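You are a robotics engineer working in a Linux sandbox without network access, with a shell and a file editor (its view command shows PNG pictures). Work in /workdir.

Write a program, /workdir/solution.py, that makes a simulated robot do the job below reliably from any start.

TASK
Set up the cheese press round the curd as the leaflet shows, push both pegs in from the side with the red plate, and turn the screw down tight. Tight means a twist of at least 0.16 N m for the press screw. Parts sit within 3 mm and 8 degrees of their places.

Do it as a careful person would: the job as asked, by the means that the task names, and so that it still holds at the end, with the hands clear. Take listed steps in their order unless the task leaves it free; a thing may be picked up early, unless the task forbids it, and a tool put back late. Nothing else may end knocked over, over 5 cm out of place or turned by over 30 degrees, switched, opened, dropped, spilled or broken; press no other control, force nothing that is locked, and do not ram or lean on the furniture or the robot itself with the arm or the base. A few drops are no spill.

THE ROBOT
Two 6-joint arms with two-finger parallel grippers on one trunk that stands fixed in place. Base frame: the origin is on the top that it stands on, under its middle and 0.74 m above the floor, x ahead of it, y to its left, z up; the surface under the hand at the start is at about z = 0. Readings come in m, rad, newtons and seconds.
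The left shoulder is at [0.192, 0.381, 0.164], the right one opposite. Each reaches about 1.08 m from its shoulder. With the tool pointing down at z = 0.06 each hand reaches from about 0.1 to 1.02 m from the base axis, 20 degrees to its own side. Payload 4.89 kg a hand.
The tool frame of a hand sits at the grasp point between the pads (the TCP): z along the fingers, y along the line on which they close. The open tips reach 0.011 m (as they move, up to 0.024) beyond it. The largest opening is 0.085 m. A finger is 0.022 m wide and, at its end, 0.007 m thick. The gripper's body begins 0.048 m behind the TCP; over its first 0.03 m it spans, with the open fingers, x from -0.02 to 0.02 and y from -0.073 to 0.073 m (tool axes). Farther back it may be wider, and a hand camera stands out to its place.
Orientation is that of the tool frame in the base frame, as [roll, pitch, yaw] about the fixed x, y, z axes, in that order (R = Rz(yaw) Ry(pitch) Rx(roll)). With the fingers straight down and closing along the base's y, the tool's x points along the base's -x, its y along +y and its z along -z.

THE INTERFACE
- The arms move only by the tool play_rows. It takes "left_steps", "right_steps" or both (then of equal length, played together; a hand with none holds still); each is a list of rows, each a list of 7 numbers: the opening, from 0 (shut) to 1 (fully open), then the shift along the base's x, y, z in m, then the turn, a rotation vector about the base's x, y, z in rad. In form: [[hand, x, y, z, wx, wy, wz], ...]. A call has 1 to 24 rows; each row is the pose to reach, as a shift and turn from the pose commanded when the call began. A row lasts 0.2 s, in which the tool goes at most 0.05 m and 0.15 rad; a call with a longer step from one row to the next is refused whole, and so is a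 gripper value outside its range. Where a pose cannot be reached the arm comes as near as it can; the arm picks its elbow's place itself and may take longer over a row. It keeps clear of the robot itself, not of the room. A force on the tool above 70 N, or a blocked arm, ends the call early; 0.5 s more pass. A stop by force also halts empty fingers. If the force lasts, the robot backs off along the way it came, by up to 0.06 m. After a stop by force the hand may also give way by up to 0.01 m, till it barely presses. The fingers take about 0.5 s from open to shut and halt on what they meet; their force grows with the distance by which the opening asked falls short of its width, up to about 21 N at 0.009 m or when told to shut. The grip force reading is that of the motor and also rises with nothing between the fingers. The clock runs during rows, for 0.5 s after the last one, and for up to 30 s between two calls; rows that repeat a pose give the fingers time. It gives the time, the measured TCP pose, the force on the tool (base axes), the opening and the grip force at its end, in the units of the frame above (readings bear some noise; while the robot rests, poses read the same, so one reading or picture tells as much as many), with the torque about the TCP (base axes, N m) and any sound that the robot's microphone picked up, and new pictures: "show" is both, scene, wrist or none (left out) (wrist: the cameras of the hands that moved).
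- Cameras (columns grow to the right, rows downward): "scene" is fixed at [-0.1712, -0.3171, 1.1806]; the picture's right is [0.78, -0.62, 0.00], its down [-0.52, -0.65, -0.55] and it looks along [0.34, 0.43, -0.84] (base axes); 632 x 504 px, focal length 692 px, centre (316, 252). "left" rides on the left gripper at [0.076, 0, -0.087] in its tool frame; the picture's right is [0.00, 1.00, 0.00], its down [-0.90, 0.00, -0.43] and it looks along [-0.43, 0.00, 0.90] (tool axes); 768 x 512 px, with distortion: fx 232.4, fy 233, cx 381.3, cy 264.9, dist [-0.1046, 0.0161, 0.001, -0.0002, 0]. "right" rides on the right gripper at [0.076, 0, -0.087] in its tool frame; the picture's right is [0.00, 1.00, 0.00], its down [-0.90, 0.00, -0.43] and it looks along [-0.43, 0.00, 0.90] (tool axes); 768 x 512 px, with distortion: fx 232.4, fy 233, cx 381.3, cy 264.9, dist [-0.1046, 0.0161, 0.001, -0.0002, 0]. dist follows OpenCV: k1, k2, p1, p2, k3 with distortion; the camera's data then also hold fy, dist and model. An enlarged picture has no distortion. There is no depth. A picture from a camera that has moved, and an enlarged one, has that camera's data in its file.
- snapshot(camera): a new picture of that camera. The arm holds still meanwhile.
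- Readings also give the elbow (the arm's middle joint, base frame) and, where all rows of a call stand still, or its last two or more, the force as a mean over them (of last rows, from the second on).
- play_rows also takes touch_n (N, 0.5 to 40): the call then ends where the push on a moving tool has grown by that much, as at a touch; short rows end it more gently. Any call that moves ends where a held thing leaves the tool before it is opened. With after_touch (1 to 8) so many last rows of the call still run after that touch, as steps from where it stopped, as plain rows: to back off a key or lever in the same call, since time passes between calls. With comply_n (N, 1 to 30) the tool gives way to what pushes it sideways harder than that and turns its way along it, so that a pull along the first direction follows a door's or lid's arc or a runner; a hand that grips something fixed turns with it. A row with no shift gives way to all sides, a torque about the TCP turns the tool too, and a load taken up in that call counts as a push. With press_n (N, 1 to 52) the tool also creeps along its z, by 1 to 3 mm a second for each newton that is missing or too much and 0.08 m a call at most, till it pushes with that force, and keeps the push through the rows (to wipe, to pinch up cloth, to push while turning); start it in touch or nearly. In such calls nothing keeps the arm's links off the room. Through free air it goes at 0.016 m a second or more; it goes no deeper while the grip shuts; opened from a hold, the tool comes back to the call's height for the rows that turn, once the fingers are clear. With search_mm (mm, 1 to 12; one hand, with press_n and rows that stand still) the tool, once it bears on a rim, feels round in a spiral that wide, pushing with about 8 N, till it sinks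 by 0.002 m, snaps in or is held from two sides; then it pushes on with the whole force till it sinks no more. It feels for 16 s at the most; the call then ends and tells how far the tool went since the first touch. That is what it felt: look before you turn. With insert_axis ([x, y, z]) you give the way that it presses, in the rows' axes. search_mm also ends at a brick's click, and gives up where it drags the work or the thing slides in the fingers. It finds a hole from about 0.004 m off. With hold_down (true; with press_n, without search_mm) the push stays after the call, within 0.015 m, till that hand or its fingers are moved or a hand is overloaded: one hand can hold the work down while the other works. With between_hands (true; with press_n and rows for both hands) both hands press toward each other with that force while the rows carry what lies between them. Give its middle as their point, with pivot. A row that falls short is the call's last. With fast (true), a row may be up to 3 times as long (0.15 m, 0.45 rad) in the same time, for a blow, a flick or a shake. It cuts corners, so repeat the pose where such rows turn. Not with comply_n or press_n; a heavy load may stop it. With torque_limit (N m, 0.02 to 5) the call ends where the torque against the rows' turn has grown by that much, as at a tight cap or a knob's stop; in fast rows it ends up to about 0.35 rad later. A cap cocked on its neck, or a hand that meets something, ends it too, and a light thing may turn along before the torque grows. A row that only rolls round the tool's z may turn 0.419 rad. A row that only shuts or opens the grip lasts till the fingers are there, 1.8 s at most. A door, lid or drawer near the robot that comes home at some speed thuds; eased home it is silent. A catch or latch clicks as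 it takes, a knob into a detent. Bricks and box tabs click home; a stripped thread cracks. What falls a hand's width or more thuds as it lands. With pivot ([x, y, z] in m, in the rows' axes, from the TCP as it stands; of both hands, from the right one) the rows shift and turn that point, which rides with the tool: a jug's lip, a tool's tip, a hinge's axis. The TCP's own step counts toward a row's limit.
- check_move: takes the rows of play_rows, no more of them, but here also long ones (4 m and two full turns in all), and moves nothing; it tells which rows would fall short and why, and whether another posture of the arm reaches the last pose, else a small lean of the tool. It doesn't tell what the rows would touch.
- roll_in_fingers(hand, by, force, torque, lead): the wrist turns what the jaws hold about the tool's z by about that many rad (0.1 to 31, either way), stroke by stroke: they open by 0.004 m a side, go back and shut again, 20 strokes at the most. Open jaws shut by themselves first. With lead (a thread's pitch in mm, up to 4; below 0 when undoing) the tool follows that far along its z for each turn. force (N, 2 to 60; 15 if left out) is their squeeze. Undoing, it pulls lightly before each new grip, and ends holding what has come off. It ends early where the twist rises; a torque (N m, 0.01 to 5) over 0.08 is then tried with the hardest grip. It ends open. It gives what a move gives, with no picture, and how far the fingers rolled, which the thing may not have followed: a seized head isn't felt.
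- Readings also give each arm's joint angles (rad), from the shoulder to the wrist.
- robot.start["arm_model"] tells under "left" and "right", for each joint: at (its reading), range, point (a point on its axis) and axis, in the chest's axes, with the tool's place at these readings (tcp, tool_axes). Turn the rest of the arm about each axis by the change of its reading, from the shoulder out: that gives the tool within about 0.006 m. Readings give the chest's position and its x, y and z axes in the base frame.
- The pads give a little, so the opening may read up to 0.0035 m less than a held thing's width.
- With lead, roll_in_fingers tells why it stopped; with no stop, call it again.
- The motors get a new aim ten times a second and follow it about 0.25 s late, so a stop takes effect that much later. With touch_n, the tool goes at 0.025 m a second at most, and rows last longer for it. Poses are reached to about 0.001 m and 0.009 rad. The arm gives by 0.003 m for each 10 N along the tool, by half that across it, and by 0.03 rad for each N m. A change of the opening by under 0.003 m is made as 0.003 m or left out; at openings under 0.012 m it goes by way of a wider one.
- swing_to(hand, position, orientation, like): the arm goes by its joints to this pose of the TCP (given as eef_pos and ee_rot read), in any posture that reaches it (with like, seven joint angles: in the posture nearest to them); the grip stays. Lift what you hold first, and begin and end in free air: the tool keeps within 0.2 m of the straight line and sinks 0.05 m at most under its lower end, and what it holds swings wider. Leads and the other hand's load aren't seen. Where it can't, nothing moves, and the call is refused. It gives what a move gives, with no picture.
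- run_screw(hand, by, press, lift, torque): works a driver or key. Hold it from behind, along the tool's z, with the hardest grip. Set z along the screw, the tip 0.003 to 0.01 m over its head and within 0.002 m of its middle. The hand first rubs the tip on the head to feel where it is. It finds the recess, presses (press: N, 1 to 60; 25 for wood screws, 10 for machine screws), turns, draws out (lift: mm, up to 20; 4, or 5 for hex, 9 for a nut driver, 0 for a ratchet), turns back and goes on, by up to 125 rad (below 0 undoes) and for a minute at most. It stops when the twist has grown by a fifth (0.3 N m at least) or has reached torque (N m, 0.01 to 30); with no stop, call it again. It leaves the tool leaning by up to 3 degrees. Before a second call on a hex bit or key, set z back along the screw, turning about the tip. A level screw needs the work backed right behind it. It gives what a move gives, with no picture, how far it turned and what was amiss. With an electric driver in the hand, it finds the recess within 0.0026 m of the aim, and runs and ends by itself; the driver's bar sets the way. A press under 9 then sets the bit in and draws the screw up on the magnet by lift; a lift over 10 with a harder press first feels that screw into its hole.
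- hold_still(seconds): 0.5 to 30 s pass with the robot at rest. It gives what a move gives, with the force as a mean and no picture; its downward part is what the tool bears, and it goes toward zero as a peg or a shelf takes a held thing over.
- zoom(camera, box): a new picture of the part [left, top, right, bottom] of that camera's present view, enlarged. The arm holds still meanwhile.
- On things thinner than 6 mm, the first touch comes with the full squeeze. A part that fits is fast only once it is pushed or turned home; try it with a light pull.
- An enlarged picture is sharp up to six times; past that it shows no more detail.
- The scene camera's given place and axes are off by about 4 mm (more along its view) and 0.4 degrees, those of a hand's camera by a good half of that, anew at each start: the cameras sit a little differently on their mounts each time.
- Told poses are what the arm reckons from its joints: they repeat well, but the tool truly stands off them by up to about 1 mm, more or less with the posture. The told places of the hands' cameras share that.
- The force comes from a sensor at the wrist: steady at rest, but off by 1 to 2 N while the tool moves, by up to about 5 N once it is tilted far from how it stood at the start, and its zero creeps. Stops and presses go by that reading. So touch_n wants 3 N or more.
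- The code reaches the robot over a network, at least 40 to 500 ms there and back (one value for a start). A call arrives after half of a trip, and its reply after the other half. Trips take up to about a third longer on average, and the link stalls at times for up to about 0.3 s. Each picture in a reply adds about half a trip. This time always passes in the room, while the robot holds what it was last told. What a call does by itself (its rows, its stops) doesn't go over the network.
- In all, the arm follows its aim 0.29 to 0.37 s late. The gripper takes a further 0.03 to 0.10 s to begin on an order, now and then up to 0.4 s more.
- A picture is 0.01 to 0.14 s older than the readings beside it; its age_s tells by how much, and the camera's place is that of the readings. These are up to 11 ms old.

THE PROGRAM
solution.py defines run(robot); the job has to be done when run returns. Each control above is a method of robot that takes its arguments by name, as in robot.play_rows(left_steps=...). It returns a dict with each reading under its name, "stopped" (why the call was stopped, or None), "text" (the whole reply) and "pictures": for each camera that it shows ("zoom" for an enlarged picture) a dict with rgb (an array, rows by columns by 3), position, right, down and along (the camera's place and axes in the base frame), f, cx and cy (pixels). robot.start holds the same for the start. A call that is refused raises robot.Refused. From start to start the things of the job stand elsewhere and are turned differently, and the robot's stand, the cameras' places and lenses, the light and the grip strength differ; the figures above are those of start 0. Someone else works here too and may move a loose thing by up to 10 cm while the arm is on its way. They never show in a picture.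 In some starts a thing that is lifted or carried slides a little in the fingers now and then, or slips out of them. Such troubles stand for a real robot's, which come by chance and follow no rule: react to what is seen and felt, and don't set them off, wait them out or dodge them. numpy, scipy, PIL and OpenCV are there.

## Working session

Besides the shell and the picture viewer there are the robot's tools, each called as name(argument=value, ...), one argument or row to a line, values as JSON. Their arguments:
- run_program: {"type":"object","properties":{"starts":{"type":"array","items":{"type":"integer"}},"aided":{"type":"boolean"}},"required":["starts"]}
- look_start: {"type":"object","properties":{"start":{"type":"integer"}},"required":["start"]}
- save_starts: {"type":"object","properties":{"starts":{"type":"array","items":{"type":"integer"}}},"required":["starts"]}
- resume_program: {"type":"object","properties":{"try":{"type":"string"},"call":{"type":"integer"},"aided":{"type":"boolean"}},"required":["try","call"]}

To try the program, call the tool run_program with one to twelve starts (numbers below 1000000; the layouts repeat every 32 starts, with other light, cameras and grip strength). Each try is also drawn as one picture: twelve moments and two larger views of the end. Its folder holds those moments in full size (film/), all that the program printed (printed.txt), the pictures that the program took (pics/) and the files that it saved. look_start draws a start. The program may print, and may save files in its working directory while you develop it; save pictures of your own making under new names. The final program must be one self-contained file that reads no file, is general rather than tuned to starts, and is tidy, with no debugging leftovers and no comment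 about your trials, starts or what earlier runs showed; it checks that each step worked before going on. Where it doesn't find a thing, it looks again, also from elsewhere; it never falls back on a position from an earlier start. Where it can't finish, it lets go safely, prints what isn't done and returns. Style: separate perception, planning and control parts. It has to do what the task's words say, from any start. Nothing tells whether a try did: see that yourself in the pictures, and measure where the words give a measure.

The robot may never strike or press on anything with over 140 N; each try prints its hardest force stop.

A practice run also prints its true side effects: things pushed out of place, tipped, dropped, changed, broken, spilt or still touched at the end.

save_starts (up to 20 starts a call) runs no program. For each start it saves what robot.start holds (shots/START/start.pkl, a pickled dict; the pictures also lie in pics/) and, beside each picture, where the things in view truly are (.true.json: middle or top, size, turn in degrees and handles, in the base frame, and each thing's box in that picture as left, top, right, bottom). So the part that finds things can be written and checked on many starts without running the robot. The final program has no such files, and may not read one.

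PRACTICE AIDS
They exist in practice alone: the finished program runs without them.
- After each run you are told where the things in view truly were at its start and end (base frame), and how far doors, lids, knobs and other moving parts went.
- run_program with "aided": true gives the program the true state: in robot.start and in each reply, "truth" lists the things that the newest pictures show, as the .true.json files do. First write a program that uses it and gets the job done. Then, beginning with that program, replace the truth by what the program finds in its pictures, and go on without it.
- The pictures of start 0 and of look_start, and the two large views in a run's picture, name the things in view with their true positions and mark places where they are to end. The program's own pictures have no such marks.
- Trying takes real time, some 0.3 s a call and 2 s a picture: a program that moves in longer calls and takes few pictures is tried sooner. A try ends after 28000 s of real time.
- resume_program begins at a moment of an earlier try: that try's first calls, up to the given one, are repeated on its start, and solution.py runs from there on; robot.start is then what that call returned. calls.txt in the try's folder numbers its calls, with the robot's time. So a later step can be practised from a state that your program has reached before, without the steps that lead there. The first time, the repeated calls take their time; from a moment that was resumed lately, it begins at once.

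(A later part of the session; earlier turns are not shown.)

run_program(
  starts=[2,4,5,6,8,9,10,12,13,15,17,18],
  aided=true,
)

```text
start 2: the simulator could not run this start; take another

start 4: the simulator could not run this start; take another

start 5: the program ran to its end; ended at 2696 s after 1059 calls; force stops 0; side effects: none; picture: runs/034_start5/film.png
truly, at the start (base frame, m): cheese press base middle [0.414, -0.1, 0.021], turned -76.0 degrees; press post middle [0.27, -0.286, 0.096], turned -3.0 degrees; locking peg middle [0.349, -0.289, 0.006], turned -54.0 degrees; press post middle [0.295, -0.366, 0.096], turned 148.0 degrees; locking peg middle [0.131, -0.315, 0.01], turned -118.0 degrees; whey dish middle [0.2, 0.11, 0.012], turned 130.0 degrees; drainer middle [0.116, 0.274, 0.009], turned 72.0 degrees; round curd middle [0.316, 0.297, 0.018], turned -81.0 degrees; mould hoop middle [0.437, 0.11, 0.026], turned -111.0 degrees; follower middle [0.253, -0.193, 0.017], turned 13.0 degrees; pressure block middle [0.567, -0.377, 0.013], turned -171.0 degrees; cross beam middle [0.118, -0.111, 0.015], turned 100.0 degrees; press screw middle [0.568, -0.478, 0.016], turned -171.0 degrees; gingerbread man middle [0.46, -0.545, 0.045], turned -90.0 degrees; door gable middle [0.475, -0.675, 0.059], turned -90.0 degrees; yellow lollipop middle [0.355, -0.557, 0.037], turned -90.0 degrees
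truly, at the end (base frame, m): cheese press base middle [0.414, -0.1, 0.021], turned -76.0 degrees; press post middle [0.436, -0.186, 0.107], turned 104.0 degrees; locking peg middle [0.433, -0.186, 0.182], turned -75.0 degrees; press post middle [0.392, -0.015, 0.107], turned 105.0 degrees; locking peg middle [0.389, -0.016, 0.182], turned -76.0 degrees; whey dish middle [0.414, -0.1, 0.048], turned 97.0 degrees; drainer middle [0.414, -0.1, 0.049], turned -93.0 degrees; round curd middle [0.415, -0.101, 0.063], turned -127.0 degrees; mould hoop middle [0.414, -0.1, 0.071], turned -127.0 degrees; follower middle [0.414, -0.1, 0.097], turned 12.0 degrees; pressure block middle [0.413, -0.101, 0.115], turned -142.0 degrees; cross beam middle [0.414, -0.1, 0.169], turned 104.0 degrees; press screw middle [0.271, -0.247, 0.044], turned 23.0 degrees; door gable middle [0.475, -0.675, 0.059], turned -90.0 degrees; side wall middle [0.375, -0.675, 0.038], turned -90.0 degrees; yellow lollipop middle [0.355, -0.557, 0.037], turned -90.0 degrees
truly, parts that move: hall door turns from 0 (shut) to 100 (open) degrees: 69 at the start, 69 to 69 on the way, 69 at the end
trouble: the dish slipped out of the left hand
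trouble: the left arm stopped short of the peg
trouble: the left arm could not go all the way
trouble: the left arm stopped short of the peg
trouble: the screw does not seem to sit right
trouble: the fingers did not shut on the screw as they should
trouble: the screw does not seem to sit right
trouble: the left arm could not go all the way
trouble: the left arm found no free route
trouble: the left arm could not go all the way
trouble: the screw slipped out of the right hand
trouble: no way was found to take the screw
trouble: no way was found to take the screw
trouble: no way was found to take the screw
trouble: no way was found to take the screw
trouble: no way was found to take the screw
trouble: no way was found to take the screw
trouble: no way was found to take the screw
trouble: no way was found to take the screw
trouble: no way was found to take the screw
giving up: no way was found to take the screw
not done: the screw is not fitted; the screw is not tight

start 6: the simulator could not run this start; take another

start 8: the simulator could not run this start; take another

start 9: the simulator could not run this start; take another

start 10: the simulator could not run this start; take another

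start 12: the simulator could not run this start; take another

start 13: the simulator could not run this start; take another

start 15: the simulator could not run this start; take another

start 17: the simulator could not run this start; take another

start 18: the simulator could not run this start; take another
```

```bash
cd /workdir; free -m; df -h /workdir /tmp | cat; du -sh runs; for d in runs/034_*; do echo "$d: $(ls $d | wc -l) files; $(tail -1 $d/log.txt 2>/dev/null | cut -c1-120)"; done; ps aux --sort=-rss | head -5
```

```text
               total        used        free      shared  buff/cache   available
Mem:            3984         267        3799          13          82        3717
Swap:              0           0           0
Filesystem      Size  Used Avail Use% Mounted on
/dev/vda        252G  4.7G   77G   6% /
/dev/vda        252G  4.7G   77G   6% /
3.0G	runs
runs/034_start10: 5 files; [10 19s c9] |     found | post 0.73 [ 0.19 -0.2 ] | post 0.57 [ 0.1  -0.01]
runs/034_start12: 5 files; [47 81s c76] |     found | hoop 0.95 [0.43 0.13] | dish 0.91 [0.27 0.22] | saucer 0.82 [0.41 0.29] | base 0.81 [ 0.39 -0
runs/034_start13: 5 files; [47 84s c23] |     found | hoop 0.87 [0.39 0.32] | holder 0.86 [ 0.44 -0.14] | dish 0.76 [0.08 0.26] | base 0.73 [0.36 0
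runs/034_start15: 5 files; [10 19s c9] |     found | post 0.72 [ 0.47 -0.04] | post 0.46 [ 0.23 -0.07]
runs/034_start17: 5 files; [11 16s c9] |     found | post 0.55 [ 0.22 -0.08] | post 0.69 [ 0.62 -0.44]
runs/034_start18: 5 files; [46 84s c65] |     found | hoop 0.83 [0.37 0.31] | dish 0.83 [0.25 0.32] | holder 0.77 [ 0.45 -0.14] | drainer 0.75 [0.2
runs/034_start2: 5 files; [41 76s c23] |     found | hoop 0.94 [0.43 0.23] | saucer 0.87 [0.41 0.34] | holder 0.86 [ 0.45 -0.24] | dish 0.83 [0.15
runs/034_start4: 5 files; [10 15s c10] |     found | post 0.78 [ 0.1  -0.24] | post 0.88 [ 0.59 -0.25]
runs/034_start5: 55 files; [1059 2696s c877] END
runs/034_start6: 5 files; [10 15s c10] |     found | post 0.76 [ 0.3  -0.17] | post 0.84 [ 0.14 -0.2 ]
runs/034_start8: 5 files; [45 80s c108] |     found | beam 0.87 [ 0.24 -0.01]
runs/034_start9: 5 files; [41 80s c23] |     found | hoop 0.94 [0.42 0.23] | saucer 0.87 [0.41 0.33] | holder 0.84 [ 0.45 -0.23] | base 0.82 [0.36
USER       PID %CPU %MEM    VSZ   RSS TTY      STAT START   TIME COMMAND
root         1  0.4  0.3  67316 14632 ?        S<Ll 03:00   2:07 /process_api --firecracker-init --addr 0.0.0.0:2024 --max-ws-buffer-size 32768 --block-local-connections --log-vsock-port 5002 --control-vsock-port 5001 --listen-vsock-port 2024 --tcp-readiness-only --auth-required
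agent    26248  0.0  0.1   7112  4236 ?        R    10:18   0:00 ps aux --sort=-rss
agent    26168  0.0  0.0   6172  3420 ?        S    10:18   0:00 bash /dev/fd/3
```

```bash
cd /workdir && grep -an "== peg" runs/034_start5/log.txt | head -3; awk '/== peg/{f=1} f' runs/034_start5/log.txt | grep -av "look covers" | cut -c1-190 | head -230
```

```text
162:[321 728s c200] == peg peg right cost 3.25 g0.00 w16/34 tilt 6 side 1 at [ 0.349 -0.288  0.007] park -1.0
193:[358 804s c216] == peg peg left cost 2.31 g0.35 w16/34 tilt 21 side -1 at [ 0.13  -0.315  0.009] park -2.1
199:[369 838s c223] == peg peg left cost 5.57 g0.70 w16/34 tilt 34 side -1 at [ 0.129 -0.315  0.007] park -1.0
[321 728s c200] == peg peg right cost 3.25 g0.00 w16/34 tilt 6 side 1 at [ 0.349 -0.288  0.007] park -1.0
[326 743s c200]     refit peg 0.95 v1 d[-0.3 -0.3 -0.3] r5 e[-0.1  0.3  0.7]
[328 745s c200]     refit peg 0.95 v1 d[ 0.2 -0.4 -0.3] r0 e[ 0.1 -0.1  0.4]
[330 750s c200]     go touch 5 -> False off[ 0.1 -0.2 -0.1] F[0.1 0.7 0.4] gap 33.1
[331 752s c200]     grip gap 15.6 f27.5
[334 755s c200]     held peg 0.86 d[-0.  -0.  -0.3] r[  0. -16.  -3.] e[-0.7  0.1  0.4]
[337 758s c201]     held peg 0.94 d[-0.8 -0.   0.5] r[  0. -19.  -1.] e[ 0.5  0.6 -1. ]
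[337 758s c201]     refit base 0.61 v2 d[0. 0. 0.] r0 e[-0.3  0.1  1.4]
[338 758s c205]     relocate_press True
[338 758s c205]     refit post 0.79 v2 d[-1.3 -0.7 -0.3] r8 e[-1.5  0.2  0.4]
[338 758s c205]     refit beam 0.85 v2 d[-1.6 -0.8 -0. ] r4 e[-1.8 -0.7  0.3]
[341 766s c205]     held peg 0.93 d[-0.8 -0.1  0.4] r[  0. -23.  -1.] e[ 0.7  0.3 -1.2]
[341 766s c206]     refit base 0.73 v2 d[0. 0. 0.] r0 e[-0.4 -0.  -0.4]
[342 766s c209]     relocate_press True
[342 766s c210]     refit post 0.79 v2 d[ 0.2  0.1 -0.3] r18 e[-1.2  0.3  0.1]
[342 766s c210]     refit beam 0.80 v2 d[0.  0.1 0. ] r1 e[-1.7 -0.5  0.3]
[344 778s c210]     go touch 5 -> False off[-0.3  0.1 -0.4] F[-0.4  0.1 -0.6] gap 15.6
[344 778s c210]   pushed peg [-0.8  0.3  4.4]
[348 784s c210]     refit peg 0.92 v1 d[-1.3 -0.7 -0.3] r11 e[-0.8 -0.2 -0. ]
[348 784s c210]   seat peg True [0.6 0.7 8.9]
[349 784s c210]     refit post 0.85 v1 d[0.4 0.  0. ] r15 e[-0.8  0.4  0.1]
[349 784s c210]     refit beam 0.90 v1 d[ 0.5  0.  -0. ] r8 e[-1.3 -0.5  0.3]
[349 784s c210]     refit peg 0.93 v1 d[ 0.1 -0.  -0. ] r1 e[-0.8 -0.2 -0.1]
[349 784s c210]   peg gap 1.7
[349 784s c210] -- push_home 
[350 788s c211]     grip gap 0.0 f22.7
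[353 794s c211]     go touch 4 -> False off[ 0.4 -0.1 -0.2] F[-0.3  0.2  0. ] gap 0.0
[358 804s c211]     refit post 0.74 v1 d[0.6 0.2 0. ] r10 e[-0.2  0.5  0.1]
[358 804s c211]     refit beam 0.88 v1 d[ 1.   0.2 -0.1] r1 e[-0.2 -0.4  0.2]
[358 804s c211]     refit peg 0.92 v1 d[ 1.   0.6 -0.3] r17 e[-0.1 -0.2 -0.4]
[358 804s c211]   peg gap -0.1
[358 804s c216] == peg peg left cost 2.31 g0.35 w16/34 tilt 21 side -1 at [ 0.13  -0.315  0.009] park -2.1
[364 828s c217]     refit peg 0.88 v1 d[-0.9  0.1 -1.7] r29 e[-1.5 -0.  -2.9]
[366 830s c217]     refit peg 0.86 v1 d[-0.6  0.4  0.3] r6 e[-2.1  0.4 -2.6]
[368 832s c217]   TEXT  would meet the robot's body; short by 0.003 m and 0.0 rad) right_eef_pos: [-0.0632, -0.8537, 0.3419] right_ee_rot: [3.138, -0.002
[368 834s c217]     go touch 5 -> False off[-0.9  2.9  8.2] F[-2.1  1.4  1.5] gap 33.5
[368 834s c217] TROUBLE the left arm stopped short of the peg
[369 838s c223] == peg peg left cost 5.57 g0.70 w16/34 tilt 34 side -1 at [ 0.129 -0.315  0.007] park -1.0
[370 838s c225]   TEXT arm would meet the other arm; short by 0.04 m and 0.087 rad) right joints allow a turn about the tool's z of: [2.967, -2.967] ches
[370 850s c225]   SHORT [-26.7 -29.    0. ] [-1.09 -0.14  1.72  1.57  1.57  0.  ]
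[374 855s c225]     refit peg 0.73 v1 d[0. 0. 0.] r0 e[-2.1  0.4 -2.6]
[375 855s c226] |     found | peg 0.93 [ 0.13 -0.31]
[375 855s c226]     relocate True
[377 859s c226]     refit peg 0.93 v1 d[-1.6  1.2  0. ] r4 e[-3.5  1.8  1.2]
[378 859s c226]   TEXT  would meet the robot's body; short by 0.003 m and 0.0 rad) right_eef_pos: [0.3406, -0.7718, 0.3417] right_ee_rot: [3.14, 0.002, 1
[379 861s c226]     refit peg 0.90 v1 d[ 0.1 -0.4 -0.1] r3 e[-3.4  1.4  1.1]
[380 861s c227]   TEXT  would meet the robot's body; short by 0.009 m and 0.0 rad) right_eef_pos: [0.3405, -0.7718, 0.3417] right_ee_rot: [3.14, 0.002, 1
[381 862s c227]   TEXT  would meet the robot's body; short by 0.003 m and 0.0 rad) right_eef_pos: [0.3405, -0.7718, 0.3417] right_ee_rot: [3.14, 0.002, 1
[381 864s c227]   SHORT [-23.   12.5  28.1] [1.57 0.71 1.7  2.81 2.22 0.96]
[382 864s c227]   TEXT  would meet the robot's body; short by 0.004 m and 0.0 rad) right_eef_pos: [0.3405, -0.7718, 0.3417] right_ee_rot: [3.14, 0.002, 1
[382 865s c227] TROUBLE the left arm could not go all the way
[384 872s c239] == peg peg left cost 7.39 g1.85 w16/34 tilt 27 side -1 at [ 0.128 -0.314  0.011] park -1.0
[388 892s c242]     refit peg 0.95 v1 d[ 1.2 -0.   0. ] r3 e[-2.2  1.3  1.2]
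[390 894s c242]     refit peg 0.93 v1 d[ 0.5 -0.2 -0.6] r3 e[-1.7  1.1  0.6]
[392 896s c242]   TEXT arm would meet the other arm; short by 0.003 m and 0.0 rad) right_eef_pos: [0.4051, -0.7094, 0.3415] right_ee_rot: [3.14, 0.004, 2
[392 899s c242]     go touch 5 -> False off[-1.3  2.6  5.5] F[-3.4  1.2  1. ] gap 33.5
[392 899s c242] TROUBLE the left arm stopped short of the peg
[394 907s c256] == peg screw right cost 1.05 g0.20 w52/70 tilt 16 side None at [ 0.568 -0.478  0.015] park -1.0
[399 941s c259]     refit screw 0.71 v1 d[0. 0. 0.] r0 e[-0.   0.4 -1. ]
[400 941s c261] |     found | screw 0.62 [ 0.57 -0.48]
[400 941s c261]     relocate True
[402 945s c261]     refit screw 0.77 v1 d[-0.1 -0.6  0.6] r34 e[ 1.  -0.8  0.5]
[404 950s c261]     go touch 5 -> False off[ 0.1  0.7 -0.2] F[ 0.3  0.5 -0.1] gap 69.2
[405 952s c261]     grip gap 52.0 f27.9
[408 955s c262]     held screw 0.69 d[-0.5 -0.6  1.3] r[-227.   18. -134.] e[-0.5  0.1 -0.3]
[412 965s c263]     held screw 0.75 d[-0.6  0.   0.7] r[ 0. 11.  4.] e[-0.   0.3 -0.6]
[415 968s c264]     held screw 0.66 d[-1.6  0.1  1.8] r[ -3. -24.  -0.] e[-0.8 -0.8 -1.7]
[417 973s c264]     go touch 4 -> True off[0.3 0.  5.6] F[0.3 0.5 0.6] gap 52.0
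[417 973s c264]   pushed screw [-1.3  0.5  4.4]
[421 979s c264]     refit screw 0.75 v1 d[-1.2  1.6  1.5] r26 e[-0.6  0.8  0. ]
[421 979s c279] == peg screw right cost 0.93 g0.20 w52/70 tilt 21 side None at [ 0.239 -0.178  0.016] park -1.0
[424 998s c280]     refit screw 0.84 v1 d[0.3 0.2 0.2] r29 e[-0.3  0.9  0.2]
[426 1000s c280]     refit screw 0.80 v1 d[-0.  -0.3  0.4] r3 e[-0.4  0.7  0.6]
[428 1005s c280]     go touch 5 -> False off[-0.1  0.1  0. ] F[0.5 0.3 0.6] gap 69.9
[429 1007s c280]     grip gap 49.7 f27.3
[432 1010s c280]     held screw 0.77 d[ 0.2 -0.6  1. ] r[ -4.  12. -18.] e[-1.   0.3 -0.4]
[435 1013s c281]     held screw 0.77 d[ 0.1 -0.6  1.3] r[ -3.  16. -17.] e[-0.6  0.7 -0.2]
[438 1016s c282]     held screw 0.74 d[ 0.  -0.6  1.4] r[ -4.  16. -18.] e[-0.6 -0.1 -0.1]
[440 1021s c282]     go touch 4 -> True off[ 0.2 -0.5  7.1] F[-1.2  0.4  3.7] gap 45.2
[440 1021s c282]   pushed screw [0.1 0.5 1.7]
[444 1027s c283]     refit screw 0.27 v1 d[0. 0. 0.] r0 e[-8.9 -0.5 -0.1]
[444 1027s c283] TROUBLE the screw does not seem to sit right
[444 1027s c283] -- look_again [ 0.24  -0.181  0.016]
[457 1066s c285]     refit base 0.68 v3 d[0. 0. 0.] r0 e[-0.3  0.1 -0.4]
[457 1066s c290]     relocate_press True
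[457 1066s c292]     refit screw 0.29 v4 d[0. 0. 0.] r0 e[-8.9 -0.5 -0.1]
[457 1066s c292]     refit holder 0.66 v3 d[ 0.4 -1.6 -0.2] r4 e[-0.1 -0.5 -0.1]
[457 1066s c292]     refit rest 0.63 v4 d[-0.6 -0.8 -0.2] r5 e[-0.1 -0.8 -0.3]
[457 1066s c294] |     found | screw 0.71 [ 0.25 -0.18]
[457 1066s c309] == peg screw left cost 1.58 g1.00 w12/30 tilt 14 side None at [ 0.248 -0.18   0.016] park -1.0
[463 1110s c310]     refit screw 0.65 v1 d[0. 0. 0.] r0 e[-0.8  0.2 -0.4]
[464 1110s c311] |     found | screw 0.70 [ 0.25 -0.18]
[464 1110s c311]     relocate True
[466 1114s c312]     refit screw 0.69 v1 d[0. 0. 0.] r0 e[-0.3  0.1 -0.5]
[467 1114s c313] |     found | screw 0.70 [ 0.25 -0.18]
[467 1114s c313]     relocate True
[469 1122s c313]     go touch 5 -> False off[0.  0.  0.2] F[-1.2  1.9  0.7] gap 29.6
[470 1123s c313]     grip gap 20.0 f28.0
[471 1125s c313] TROUBLE the fingers did not shut on the screw as they should
[472 1128s c314] -- look_again [ 0.249 -0.18   0.016]
[486 1173s c316]     refit base 0.69 v3 d[0. 0. 0.] r0 e[-1.  -0.1  0.3]
[486 1173s c322]     relocate_press True
[486 1173s c323]     refit screw 0.69 v4 d[-0.4 -0.4 -0.5] r5 e[-0.8  0.  -1. ]
[486 1173s c323]     refit holder 0.66 v3 d[-0.1  0.  -0.5] r5 e[-0.2 -0.5 -0.6]
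[486 1173s c323]     refit rest 0.61 v4 d[ 0.  -0.2  0.1] r2 e[-0.1 -1.  -0.2]
[486 1173s c338] == peg screw right cost 2.14 g0.40 w52/70 tilt 1 side None at [ 0.248 -0.18   0.015] park -1.0
[490 1207s c338]     refit screw 0.62 v1 d[0. 0. 0.] r0 e[-0.8  0.  -1. ]
[491 1207s c339] |     found | screw 0.58 [ 0.25 -0.18]
[491 1207s c339]     relocate True
[493 1211s c340]     refit screw 0.56 v1 d[0. 0. 0.] r0 e[-1.   0.5 -0.4]
[494 1211s c341] |     found | screw 0.52 [ 0.25 -0.18]
[494 1211s c341]     relocate True
[496 1218s c341]     go touch 5 -> False off[ 0.2 -0.1 -0.6] F[0.  0.9 0.5] gap 69.9
[497 1220s c341]     grip gap 52.0 f27.3
[500 1223s c342]     held screw 0.72 d[-3.7  0.2  6.4] r[-745.  -97. -237.] e[-0.7 -3.7 -6.6]
[503 1226s c343]     held screw 0.76 d[-1.5  0.2  0.5] r[-243.  -64. -100.] e[-1.9 -3.8 -7.8]
[506 1229s c344]     held screw 0.74 d[-1.9 -0.3  3.4] r[-464. -108. -254.] e[ -3.3  -5.1 -11.6]
[510 1235s c345]     held screw 0.79 d[ 1.3  0.2 -1.6] r[-2. 27.  5.] e[ -2.5  -3.1 -10. ]
[513 1237s c345]     held screw 0.75 d[ 0.1  0.  -0.9] r[-693.   38. -364.] e[-2.1 -3.  -9.3]
[515 1242s c345]     go touch 4 -> True off[-0.2 -0.1  5.7] F[0.3 0.8 1.2] gap 52.0
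[515 1242s c345]   pushed screw [-1.4  0.2  2.8]
[519 1248s c346]     refit screw 0.49 v1 d[0. 0. 0.] r0 e[ 1.8 -9.2 -1.5]
[519 1248s c346] TROUBLE the screw does not seem to sit right
[519 1248s c346] -- look_again [ 0.24  -0.18   0.014]
[532 1286s c347]     refit base 0.69 v3 d[0. 0. 0.] r0 e[-0.8 -0.1 -0.3]
[532 1286s c352]     relocate_press True
[532 1286s c354]     refit screw 0.44 v4 d[0. 0. 0.] r0 e[ 1.8 -9.2 -1.5]
[532 1286s c354]     refit holder 0.68 v3 d[ 0.2 -0.2  0. ] r5 e[-0.  -0.7 -0.5]
[532 1286s c354]     refit rest 0.63 v4 d[-0.2 -0.1 -0.3] r3 e[-0.2 -1.1 -0.4]
[532 1286s c356] |     found | screw 0.69 [ 0.24 -0.17]
[532 1286s c370] == peg peg left cost 6.73 g0.85 w16/23 tilt 24 side -1 at [ 0.13  -0.316  0.009] park -2.1
[538 1332s c371]     refit peg 0.95 v1 d[-1.   1.4  1.9] r16 e[-1.8  0.5  0.8]
[540 1334s c371]     refit peg 0.95 v1 d[-0.3  0.3  0. ] r4 e[-2.1  0.8  0.8]
[541 1334s c371]   TEXT  would meet the robot's body; short by 0.004 m and 0.0 rad) right_eef_pos: [-0.0631, -0.8526, 0.3418] right_ee_rot: [-3.134, -0.00
[542 1336s c371]   TEXT  would meet the robot's body; short by 0.003 m and 0.0 rad) right_eef_pos: [-0.0631, -0.8526, 0.3418] right_ee_rot: [-3.134, -0.00
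[542 1337s c371]   SHORT [-11.2   6.   30.3] [1.45 0.64 1.6  2.48 1.9  0.93]
[543 1338s c371] TROUBLE the left arm could not go all the way
[544 1342s c388] == peg screw left cost 3.17 g1.40 w12/30 tilt 14 side None at [ 0.237 -0.172  0.015] park -1.0
[547 1366s c392]   TEXT arm would meet the other arm; short by 0.017 m and 0.07 rad) right_eef_pos: [0.4054, -0.7097, 0.342] right_ee_rot: [3.138, -0.001,
[547 1370s c392]   SHORT [-141.2 -124.2   19.5] [1.41 0.49 1.65 2.36 1.83 0.74]
[548 1372s c392] TROUBLE the left arm found no free route
[550 1381s c410] == peg peg left cost 10.22 g1.20 w16/23 tilt 43 side -1 at [ 0.129 -0.314  0.011] park -1.0
[554 1404s c410]     refit peg 0.93 v1 d[-1.1  0.8  0.3] r5 e[-3.2  1.6  1.1]
[556 1406s c410]     refit peg 0.91 v1 d[-0.6  0.3 -0.3] r3 e[-3.9  1.9  0.8]
[557 1406s c410]   TEXT  would meet the robot's body; short by 0.004 m and 0.0 rad) right_eef_pos: [0.4052, -0.71, 0.3421] right_ee_rot: [-3.138, 0.004, 2
[558 1408s c410]   TEXT  would meet the robot's body; short by 0.006 m and 0.0 rad) right_eef_pos: [0.4052, -0.71, 0.3421] right_ee_rot: [-3.138, 0.004, 2
[558 1409s c410]   SHORT [-18.8  10.1  23.9] [1.57 0.72 1.7  2.83 2.22 0.95]
[559 1410s c410] TROUBLE the left arm could not go all the way
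[560 1412s c436] == peg screw right cost 3.70 g0.80 w52/70 tilt 1 side None at [ 0.237 -0.172  0.015] park -1.0
[565 1460s c443]     refit screw 0.71 v1 d[0. 0. 0.] r0 e[-0.8 -0.6 -1.3]
[566 1460s c445] |     found | screw 0.81 [ 0.24 -0.17]
[566 1460s c445]     relocate True
[568 1464s c445]     refit screw 0.89 v1 d[-0.2 -0.7  0.1] r1 e[-0.4 -1.   0.4]
[570 1469s c445]     go touch 5 -> False off[0.1 0.3 0.2] F[-0.1  0.8  0.5] gap 69.6
[571 1471s c445]     grip gap 52.0 f27.8
[574 1475s c445]     held screw 0.90 d[-0.  -0.1 -0.4] r[ -1. -11.  -2.] e[-0.1 -0.6  0.8]
[577 1477s c446]     held screw 0.92 d[-0.4 -0.1  0. ] r[ -1. -12.  -2.] e[-0.3 -0.3  0.5]
[580 1480s c446]     held screw 0.94 d[-0.4 -0.2  0.1] r[  2. -12.  -4.] e[ 0.5 -0.6  0.5]
[582 1484s c446]     go touch 4 -> True off[0.4 0.1 6.5] F[-0.1  0.9  0.5] gap 52.0
[582 1484s c446]   pushed screw [-0.4  0.5  2.7]
[586 1490s c446]     refit screw 0.72 v1 d[-0.4 -0.3  1.6] r9 e[-0.9 -0.2  1. ]
[586 1490s c462] == peg screw right cost 3.42 g0.80 w52/70 tilt 1 side None at [ 0.24  -0.18   0.017] park -1.0
[589 1510s c463]     refit screw 0.73 v1 d[0. 0. 0.] r0 e[-0.9 -0.2  1. ]
[590 1510s c464] |     found | screw 0.80 [ 0.24 -0.18]
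[590 1510s c464]     relocate True
[592 1514s c464]     refit screw 0.85 v1 d[ 0.8 -0.5 -0.1] r7 e[-0.4 -0.   0.2]
[594 1519s c464]     go touch 5 -> False off[0.1 0.3 0.3] F[0.1 0.9 0.8] gap 69.6
[595 1521s c464]     grip gap 52.0 f27.8
[598 1524s c465]     held screw 0.89 d[ 0.1 -0.3 -0.1] r[ 2. -7. -1.] e[ 0.2 -0.5  1.1]
[601 1526s c465]     held screw 0.91 d[-0.2 -0.3  0.3] r[ 2. -8. -1.] e[-0.5 -0.1  0.5]
[604 1529s c466]     held screw 0.93 d[-0.2 -0.3  0.3] r[ 2. -7. -0.] e[-0.3 -0.5  0.6]
[606 1534s c466]     go touch 4 -> True off[ 0.2 -0.3  6.6] F[ 0.2  0.7 -0.7] gap 52.0
[606 1534s c466]   pushed screw [-0.3  0.4  4.4]
[610 1540s c466]     refit screw 0.73 v1 d[-0.4  0.3  1.3] r8 e[-0.1 -0.9  0.9]
[610 1540s c481] == peg screw right cost 3.42 g0.80 w52/70 tilt 1 side None at [ 0.24  -0.18   0.017] park -1.0
[613 1558s c481]     refit screw 0.74 v1 d[0. 0. 0.] r0 e[-0.1 -0.9  0.9]
[614 1558s c483] |     found | screw 0.81 [ 0.24 -0.18]
[614 1558s c483]     relocate True
[616 1562s c483]     refit screw 0.89 v1 d[-0.1 -0.3  0.3] r3 e[ 0.1 -0.8  0.2]
[618 1567s c483]     go touch 5 -> False off[-0.2 -0.3  0.4] F[0.2 0.6 0.5] gap 69.6
[619 1569s c483]     grip gap 52.0 f27.5
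[622 1572s c484]     held screw 0.90 d[ 0.5  0.1 -0.2] r[ 2. -9. -2.] e[-0.6 -0.3  0.5]
[625 1575s c484]     held screw 0.91 d[0.1 0.1 0.2] r[  3. -10.  -2.] e[-0.6 -0.1  0.9]
[628 1577s c484]     held screw 0.93 d[0.1 0.1 0.2] r[  3. -10.  -2.] e[ 0.3 -0.3  0.1]
[630 1582s c485]     go touch 4 -> True off[0.1 0.2 6.6] F[0.1 0.3 0.2] gap 52.0
[630 1582s c485]   pushed screw [-0.2  0.4  6.3]
[634 1587s c485]     refit screw 0.73 v1 d[-0.4  0.1  1.4] r7 e[-0.2 -0.6  1. ]
[634 1587s c500] == peg screw right cost 3.43 g0.80 w52/70 tilt 1 side None at [ 0.24  -0.18   0.017] park -1.0
[637 1606s c500]     refit screw 0.74 v1 d[0. 0. 0.] r0 e[-0.2 -0.6  1. ]
[638 1606s c501] |     found | screw 0.81 [ 0.24 -0.18]
[638 1606s c501]     relocate True
[640 1610s c502]     refit screw 0.89 v1 d[-0.1 -0.5  0.1] r4 e[-0.  -0.8  0.3]
[642 1614s c502]     go touch 5 -> False off[0.4 0.3 0.2] F[ 0.4  0.4 -0.1] gap 69.6
[643 1616s c502]     grip gap 52.0 f27.8
[646 1620s c502]     held screw 0.90 d[ 0.2 -0.4 -0.2] r[ -1. -11.  -0.] e[-0.1 -1.   0.6]
[649 1622s c502]     held screw 0.91 d[-0.2 -0.4  0.2] r[ -1. -13.  -0.] e[ 0.  -0.7  0.6]
[652 1625s c503]     held screw 0.93 d[-0.1 -0.4  0.2] r[ -1. -12.  -0.] e[ 0.4 -0.6  0.9]
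[654 1629s c503]     go touch 4 -> True off[0.2 0.1 6.6] F[ 0.6  0.2 -0.7] gap 52.0
[654 1629s c503]   pushed screw [-0.1  0.5  9.5]
[658 1634s c503]     refit screw 0.77 v1 d[-0.1 -0.4  0.7] r6 e[-0.8 -1.   0.5]
[658 1634s c518] == peg screw right cost 3.42 g0.80 w52/70 tilt 1 side None at [ 0.24  -0.18   0.017] park -1.0
[661 1653s c518]     refit screw 0.70 v1 d[0. 0. 0.] r0 e[-0.8 -1.   0.5]
[662 1653s c519] |     found | screw 0.80 [ 0.24 -0.18]
[662 1653s c519]     relocate True
[664 1657s c520]     refit screw 0.84 v1 d[ 0.3 -0.5  0.5] r6 e[-0.4 -0.8  0.3]
[666 1661s c520]     go touch 5 -> False off[ 0.3 -0.1  0.2] F[0.6 0.1 0.2] gap 69.6
[667 1663s c520]     grip gap 52.0 f27.9
[670 1667s c520]     held screw 0.89 d[ 0.2 -0.3 -0.3] r[ -1. -10.  -3.] e[-0.6 -0.9  0.9]
[673 1669s c520]     held screw 0.91 d[-0.2 -0.3  0.2] r[  1. -12.  -5.] e[ 0.1 -0.3  0.1]
[676 1671s c521]     held screw 0.93 d[-0.2 -0.3  0.2] r[  0. -12.  -5.] e[-0.6 -0.7 -0. ]
[678 1676s c521]     go touch 4 -> True off[0.3 0.7 6.7] F[0.8 0.2 0. ] gap 52.0
[678 1676s c521]   pushed screw [-0.1  0.9  5.7]
[682 1682s c521]     refit screw 0.74 v1 d[-0.5 -0.1  1.1] r10 e[-0.1 -0.2  0.9]
[682 1682s c536] == peg screw right cost 3.41 g0.80 w52/70 tilt 1 side None at [ 0.24  -0.179  0.017] park -1.0
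[685 1701s c537]     refit screw 0.73 v1 d[0. 0. 0.] r0 e[-0.1 -0.2  0.9]
[686 1701s c538] |     found | screw 0.82 [ 0.24 -0.18]
[686 1701s c538]     relocate True
[688 1705s c539]     refit screw 0.87 v1 d[ 0.3 -0.5  0.5] r4 e[ 0.2 -0.2  0.6]
[690 1710s c539]     go touch 5 -> False off[ 0.4  0.2 -0.3] F[0.7 0.2 0.4] gap 69.6
[691 1712s c539]     grip gap 52.0 f27.9
[694 1715s c539]     held screw 0.90 d[ 0.1 -0.6  0.1] r[ 2. -6.  1.] e[-1.  -0.3  1. ]
[697 1718s c539]     held screw 0.91 d[-0.2 -0.6  0.5] r[ 3. -7.  1.] e[-0.6 -0.2  0.1]
[700 1720s c540]     held screw 0.93 d[-0.2 -0.6  0.5] r[ 3. -7.  1.] e[-0.1 -0.1 -0. ]
[702 1725s c540]     go touch 4 -> True off[0.4 0.1 6.5] F[0.3 0.4 0.3] gap 52.0
[702 1725s c540]   pushed screw [-0.6  0.3  2.3]
[706 1730s c540]     refit screw 0.73 v1 d[-0.3  0.   1.7] r11 e[-1.   0.1  1. ]
[706 1730s c555] == peg screw right cost 3.42 g0.80 w52/70 tilt 1 side None at [ 0.24  -0.18   0.017] park -1.0
[709 1749s c556]     refit screw 0.74 v1 d[0. 0. 0.] r0 e[-1.   0.1  1. ]
[710 1749s c557] |     found | screw 0.81 [ 0.24 -0.18]
[710 1749s c557]     relocate True
```

```bash
cd /workdir && grep -a "==\|TROUBLE\|STOP\|--" runs/034_start5/log.txt | awk -F'[][ ]' '$2>700' | cut -c1-170; cat src/56_transfers.py
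```

```text
[706 1730s c555] == peg screw right cost 3.42 g0.80 w52/70 tilt 1 side None at [ 0.24  -0.18   0.017] park -1.0
[730 1778s c576] == peg screw right cost 3.42 g0.80 w52/70 tilt 1 side None at [ 0.24  -0.18   0.017] park -1.0
[754 1828s c597] == peg screw right cost 3.43 g0.80 w52/70 tilt 1 side None at [ 0.241 -0.179  0.017] park -1.0
[778 1879s c618] == peg screw right cost 3.42 g0.80 w52/70 tilt 1 side None at [ 0.24  -0.179  0.017] park -1.0
[802 1931s c641] == peg screw right cost 3.41 g0.80 w52/70 tilt 1 side None at [ 0.24  -0.18   0.017] park -1.0
[826 1985s c664] == peg screw right cost 3.43 g0.80 w52/70 tilt 1 side None at [ 0.24  -0.18   0.017] park -1.0
[850 2038s c686] == peg screw right cost 3.41 g0.80 w52/70 tilt 1 side None at [ 0.24  -0.18   0.017] park -1.0
[874 2090s c708] == peg screw right cost 3.41 g0.80 w52/70 tilt 1 side None at [ 0.24  -0.18   0.017] park -1.0
[898 2142s c730] == peg screw right cost 3.42 g0.80 w52/70 tilt 1 side None at [ 0.24  -0.18   0.017] park -1.0
[922 2195s c751] == peg screw right cost 3.40 g0.80 w52/70 tilt 1 side None at [ 0.24  -0.179  0.017] park -1.0
[933 2228s c753]   STOP play_rows stopped in row 4 (right hand): the held thing left the tool; the commanded pose is now the measured one
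[934 2232s c753] TROUBLE the screw slipped out of the right hand
[934 2232s c753] -- look_again [ 0.239 -0.179  0.077]
[945 2263s c784] == peg peg left cost 8.51 g3.15 w16/23 tilt 27 side -1 at [ 0.131 -0.315  0.01 ] park -2.1
[973 2354s c793] == screw None
[973 2354s c793] TROUBLE no way was found to take the screw
[973 2354s c793] -- look_again [ 0.27  -0.247  0.046]
[987 2403s c803] == screw None
[987 2403s c803] TROUBLE no way was found to take the screw
[987 2403s c803] -- look_again [ 0.27  -0.247  0.045]
[997 2442s c814] == screw None
[997 2442s c814] TROUBLE no way was found to take the screw
[997 2442s c814] -- look_again [ 0.27  -0.247  0.045]
[1007 2481s c824] == screw None
[1007 2481s c824] TROUBLE no way was found to take the screw
[1007 2481s c824] -- look_again [ 0.27  -0.247  0.045]
[1017 2520s c835] == screw None
[1017 2520s c835] TROUBLE no way was found to take the screw
[1017 2520s c835] -- look_again [ 0.27  -0.247  0.045]
[1027 2560s c846] == screw None
[1027 2560s c846] TROUBLE no way was found to take the screw
[1027 2560s c846] -- look_again [ 0.27  -0.247  0.045]
[1037 2600s c856] == screw None
[1037 2600s c856] TROUBLE no way was found to take the screw
[1037 2600s c856] -- look_again [ 0.27  -0.247  0.044]
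[1047 2638s c866] == screw None
[1047 2638s c866] TROUBLE no way was found to take the screw
[1047 2638s c866] -- look_again [ 0.27  -0.247  0.045]
[1057 2678s c877] == screw None
[1057 2678s c877] TROUBLE no way was found to take the screw
# ======================================================================================
# Planning: which hand takes which part, and how
# ======================================================================================

STANDOFF, LIFT, HOVER = 0.075, 0.06, 0.02
STROKE = 5 * np.pi / 3

Transfer = namedtuple("Transfer", "cost arm thing grasp tool place parking")


def slide(poses, directions, distances):
    """For each pose, the poses shifted along its direction by the distances."""
    moved = np.repeat(poses[:, None], len(distances), 1)
    moved[..., :3, 3] += np.asarray(distances)[:, None] * np.reshape(directions, (-1, 1, 3))
    return moved


def best_tool(arm, tools, checks, leeway=0.0):
    """The cost and index of the best of the tool poses; each check is a mover and the lines it must pass."""
    room = np.where(tools[:, 2, 2] < 0.1, 1.0, -1.0)
    for mover, lines, credit in checks:
        live = room >= 0
        if live.any():
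            found = mover.room_on(lines[live], leeway)
            room[live] = np.minimum(room[live], np.where(found < 0, found, found + credit))
    q = arm.kinematics.solve(tools)
    strain = (0.03 * np.abs(q[:, 5]) + 2 * np.maximum(np.abs(q[:, 5]) - 2.6, 0) + np.maximum(0.7 - q[:, 2], 0)
              + 0.5 * np.minimum(np.abs(q[:, 5] - arm.joints[5]), 0.3))
    crowding = 1.5 * (1 - np.clip(room / 0.012, 0, 1)) ** 2 + 1.5 * np.maximum(1 - room / SCANT, 0)
    strain += sum(2.5 * (np.linalg.norm((tools - missed) * [0.1, 0.1, 0.1, 1], axis=(1, 2)) < 0.015) for missed in arm.missed)
    cost = np.where(room < 0, np.inf, crowding + strain + 0.8 * (1 + tools[:, 2, 2]) + 0.5 * np.abs(tools[:, 2, 1]))
    return cost.min(), int(np.argmin(cost))


def grasp_frame(thing):
    """A thing's pose, less the roll of a round thing that lies on its side."""
    T = thing.T
    return frame(T[:3, 3], T[:3, 2], Z) if thing.kind not in FOLDS and abs(T[2, 2]) < 0.9 else T


def best_pick(arm, thing, grasp):
    """The cost of the best way for an arm to take a thing with a grasp, and the tool's pose for it."""
    tools = grasp_frame(thing) @ symmetries(thing.kind) @ grasp.T
    tools = tools[(tools[:, 2, 2] < -0.35) & (np.abs(tools[:, 2, 1]) < 0.4)]
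    if not len(tools):
        return np.inf, None
    cost, best = best_tool(arm, tools, [
        (arm.mover(grasp.gap, None, [thing]), slide(tools, -tools[:, :3, 2], np.linspace(0, STANDOFF, 7)), 0),
        (arm.mover(grasp.width, None, [thing]), tools[:, None], 0),
        (arm.mover(grasp.width, Load(thing, inverse(grasp.T))), slide(tools, Z, np.linspace(LIFT, 0.025, 4)), 0.004)])
    return cost, tools[best]


def released_gap(kind, width):
    return min(width + 2 * FITS[kind].play * MM, FULL_GAP)


def best_place(arm, load, width, place):
    """The cost of the best way to bring a load to its place, and the place with the part turned to suit.

    A load that is already in the hand never sits quite as planned, and so gets some leeway."""
    turns = symmetries(load.thing.kind)
    tools = place.T @ turns @ inverse(load.T)
    opened = arm.mover(released_gap(load.thing.kind, width), None, [load.thing])
    cost, best = best_tool(arm, tools, [
        (opened, slide(tools, -tools[:, :3, 2], np.linspace(0, STANDOFF, 6)), 0),
        (arm.mover(width, None, [load.thing]), slide(tools, -place.way, np.linspace(0, place.entry, 5)), 0),
        (arm.mover(width, load), slide(tools, -place.way, [place.entry + HOVER]), 0.004)], 2.5 * MM * (load is arm.load))
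    return cost, place._replace(T=place.T @ turns[best])


def plan_transfer(arms, things, places, failed=()):
    """The best way of taking one of the things to one of the places, or None; `failed` ones cost more."""
    best = None
    for grasp in grasps_for(things[0].kind):
        if best and grasp.cost > best.cost - 0.6:
            break
        for arm, thing in itertools.product(arms, things):
            cost, tool = best_pick(arm, thing, grasp)
            cost += grasp.cost + sum(0.4 + 0.8 * (t.grasp.T is grasp.T) + 0.8 * np.allclose(t.parking, arm.other.planned_parking)
                                     for t in failed if t.arm is arm and t.thing is thing)
            for place in places:
                if cost < (best.cost if best else np.inf):
                    far = distance(tool, place.T) + np.linalg.norm(place.T[:2, 3] - arm.kinematics.base[:2])
                    total = cost + 0.3 * far + best_place(arm, Load(thing, inverse(grasp.T)), grasp.width, place)[0]
                    if total < (best.cost if best else np.inf):
                        best = Transfer(total, arm, thing, grasp, tool, place, arm.other.planned_parking)
    return best


@contextmanager
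def imagined(thing, T):
    """Within this, a thing is taken to be somewhere else, or nowhere."""
    true, thing.T = thing.T, T
    try:
        yield
    finally:
        thing.T = true


def can_pick(arms, thing):
    return any(np.isfinite(best_pick(arm, thing, grasp)[0]) for grasp in grasps_for(thing.kind) for arm in arms)


def plan_staging(arms, scene, thing, helps, failed):
    """A transfer of a thing to a spot on the table such that `helps()` is then true, or None."""
    if can_pick(arms, thing):
        for spot in table_places(scene, thing, (thing.middle + scene.base.middle) / 2):
            transfer = plan_transfer(arms, [thing], [spot], failed)
            if transfer:
                with imagined(thing, spot.T):
                    if helps():
                        return transfer
    return None


def plan_step(rig, kind, failed):
    """The next transfer towards fitting a part of this kind: into the press, to a handier spot, or of what is in its way."""
    scene, arms = rig.scene, rig.arms
    loose = scene.loose()
    things, places = [part for part in loose if part.kind == kind], open_places(scene, kind)

    def direct():
        return plan_transfer(arms, things, places, failed)

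    def staged():
        return next(filter(None, (plan_staging(arms, scene, thing, direct, failed) for thing in things)), None)

    def cleared():
        def free():
            return any(can_pick(arms, thing) for thing in things)

        def gap_to(blocker):
            return min(np.linalg.norm(blocker.middle - thing.middle) for thing in things + [scene.base])

        helps = direct if free() else free
        for blocker in sorted((part for part in loose if part not in things), key=gap_to)[:5]:
            with imagined(blocker, None):
                blocks = helps()
            transfer = blocks and plan_staging(arms, scene, blocker, helps, failed)
            if transfer:
                return transfer
        return None

    options = []
    for extra, plan in ((0.0, direct), (3.5, staged), (7.0, cleared)):
        for further, pans in ((0.0, Arm.PARKING), (2.5, Arm.PARKING_FAR_OUT)):
            if things and all(cost > extra + further + 1 for cost, _ in options):
                with rig.arms_parked(pans):
                    transfer = plan()
                options += [(transfer.cost + extra + further, transfer)] if transfer else []
    return min(options, key=lambda option: option[0])[1] if options else None


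def best_hand(rig, plan):
    """The arm for which `plan(arm)`, a cost and a tool pose, comes out best, with that pose and the other arm's parking."""
    for pans in (Arm.PARKING, Arm.PARKING_FAR_OUT):
        with rig.arms_parked(pans):
            options = [(*plan(arm), arm, arm.other.planned_parking) for arm in rig.arms]
        cost, tool, arm, parking = min(options, key=lambda option: option[0] + 0.5 * distance(option[1], option[2].tool))
        if np.isfinite(cost):
            return arm, tool, parking
    return None


def best_push(arm, peg, way):
    """The cost of the best pose in which the shut finger tips meet the head of a peg that is home, and that pose."""
    head = apply(place_of(arm.rig.scene, "peg", peg.side).T, PEG_LENGTH * Z) - 2 * MM * Z
    tools = []
    for tilt, side in itertools.product(np.radians([15, 35, 0, 55]), (1, -1)):
        R = frame((0, 0, 0), np.sin(tilt) * way - np.cos(tilt) * Z, -side * way)
        tools.append(shift(head - apply(R, [-side * 0.011, 0, finger_reach(0)])) @ R)
    tools, mover = np.array(tools), arm.mover(0, None, [peg])
    behind = shift(-(FITS["peg"].slack + 6) * MM * way) @ tools
    cost, best = best_tool(arm, tools, [(mover, slide(tools, -way, np.linspace(0, 0.03, 4)), 0),
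                                                   (mover, slide(behind, -tools[:, :3, 2], np.linspace(0, STANDOFF, 5)), 0)])
    return cost, tools[best]


def knob_pose(screw, orientation):
    """The tool's pose, turned as given, in which the pads lie beside the screw's knob."""
    return pose(orientation[:3, :3], apply(screw.T, (SCREW_KNOB + 0.009) * Z))


def best_knob_grip(arm, screw, gap):
    """The cost of turning the screw's knob from above with this arm, and the tool's pose at the start of a stroke."""
    tools = knob_pose(screw, TOOL_DOWN) @ symmetries("screw")
    roll = np.nan_to_num(arm.kinematics.solve(tools)[:, 5] * arm.kinematics.mirror[1], nan=np.pi)
    room = arm.mover(gap, None, [screw]).room_on(slide(tools, Z, np.linspace(-0.01, STANDOFF, 6)))
    free = np.sum((room >= 0) & (np.abs(roll) < STROKE / 2 + 0.14)) > 20
    return 0.0 if free else np.inf, tools[np.argmin(np.abs(roll + STROKE / 2))]
```

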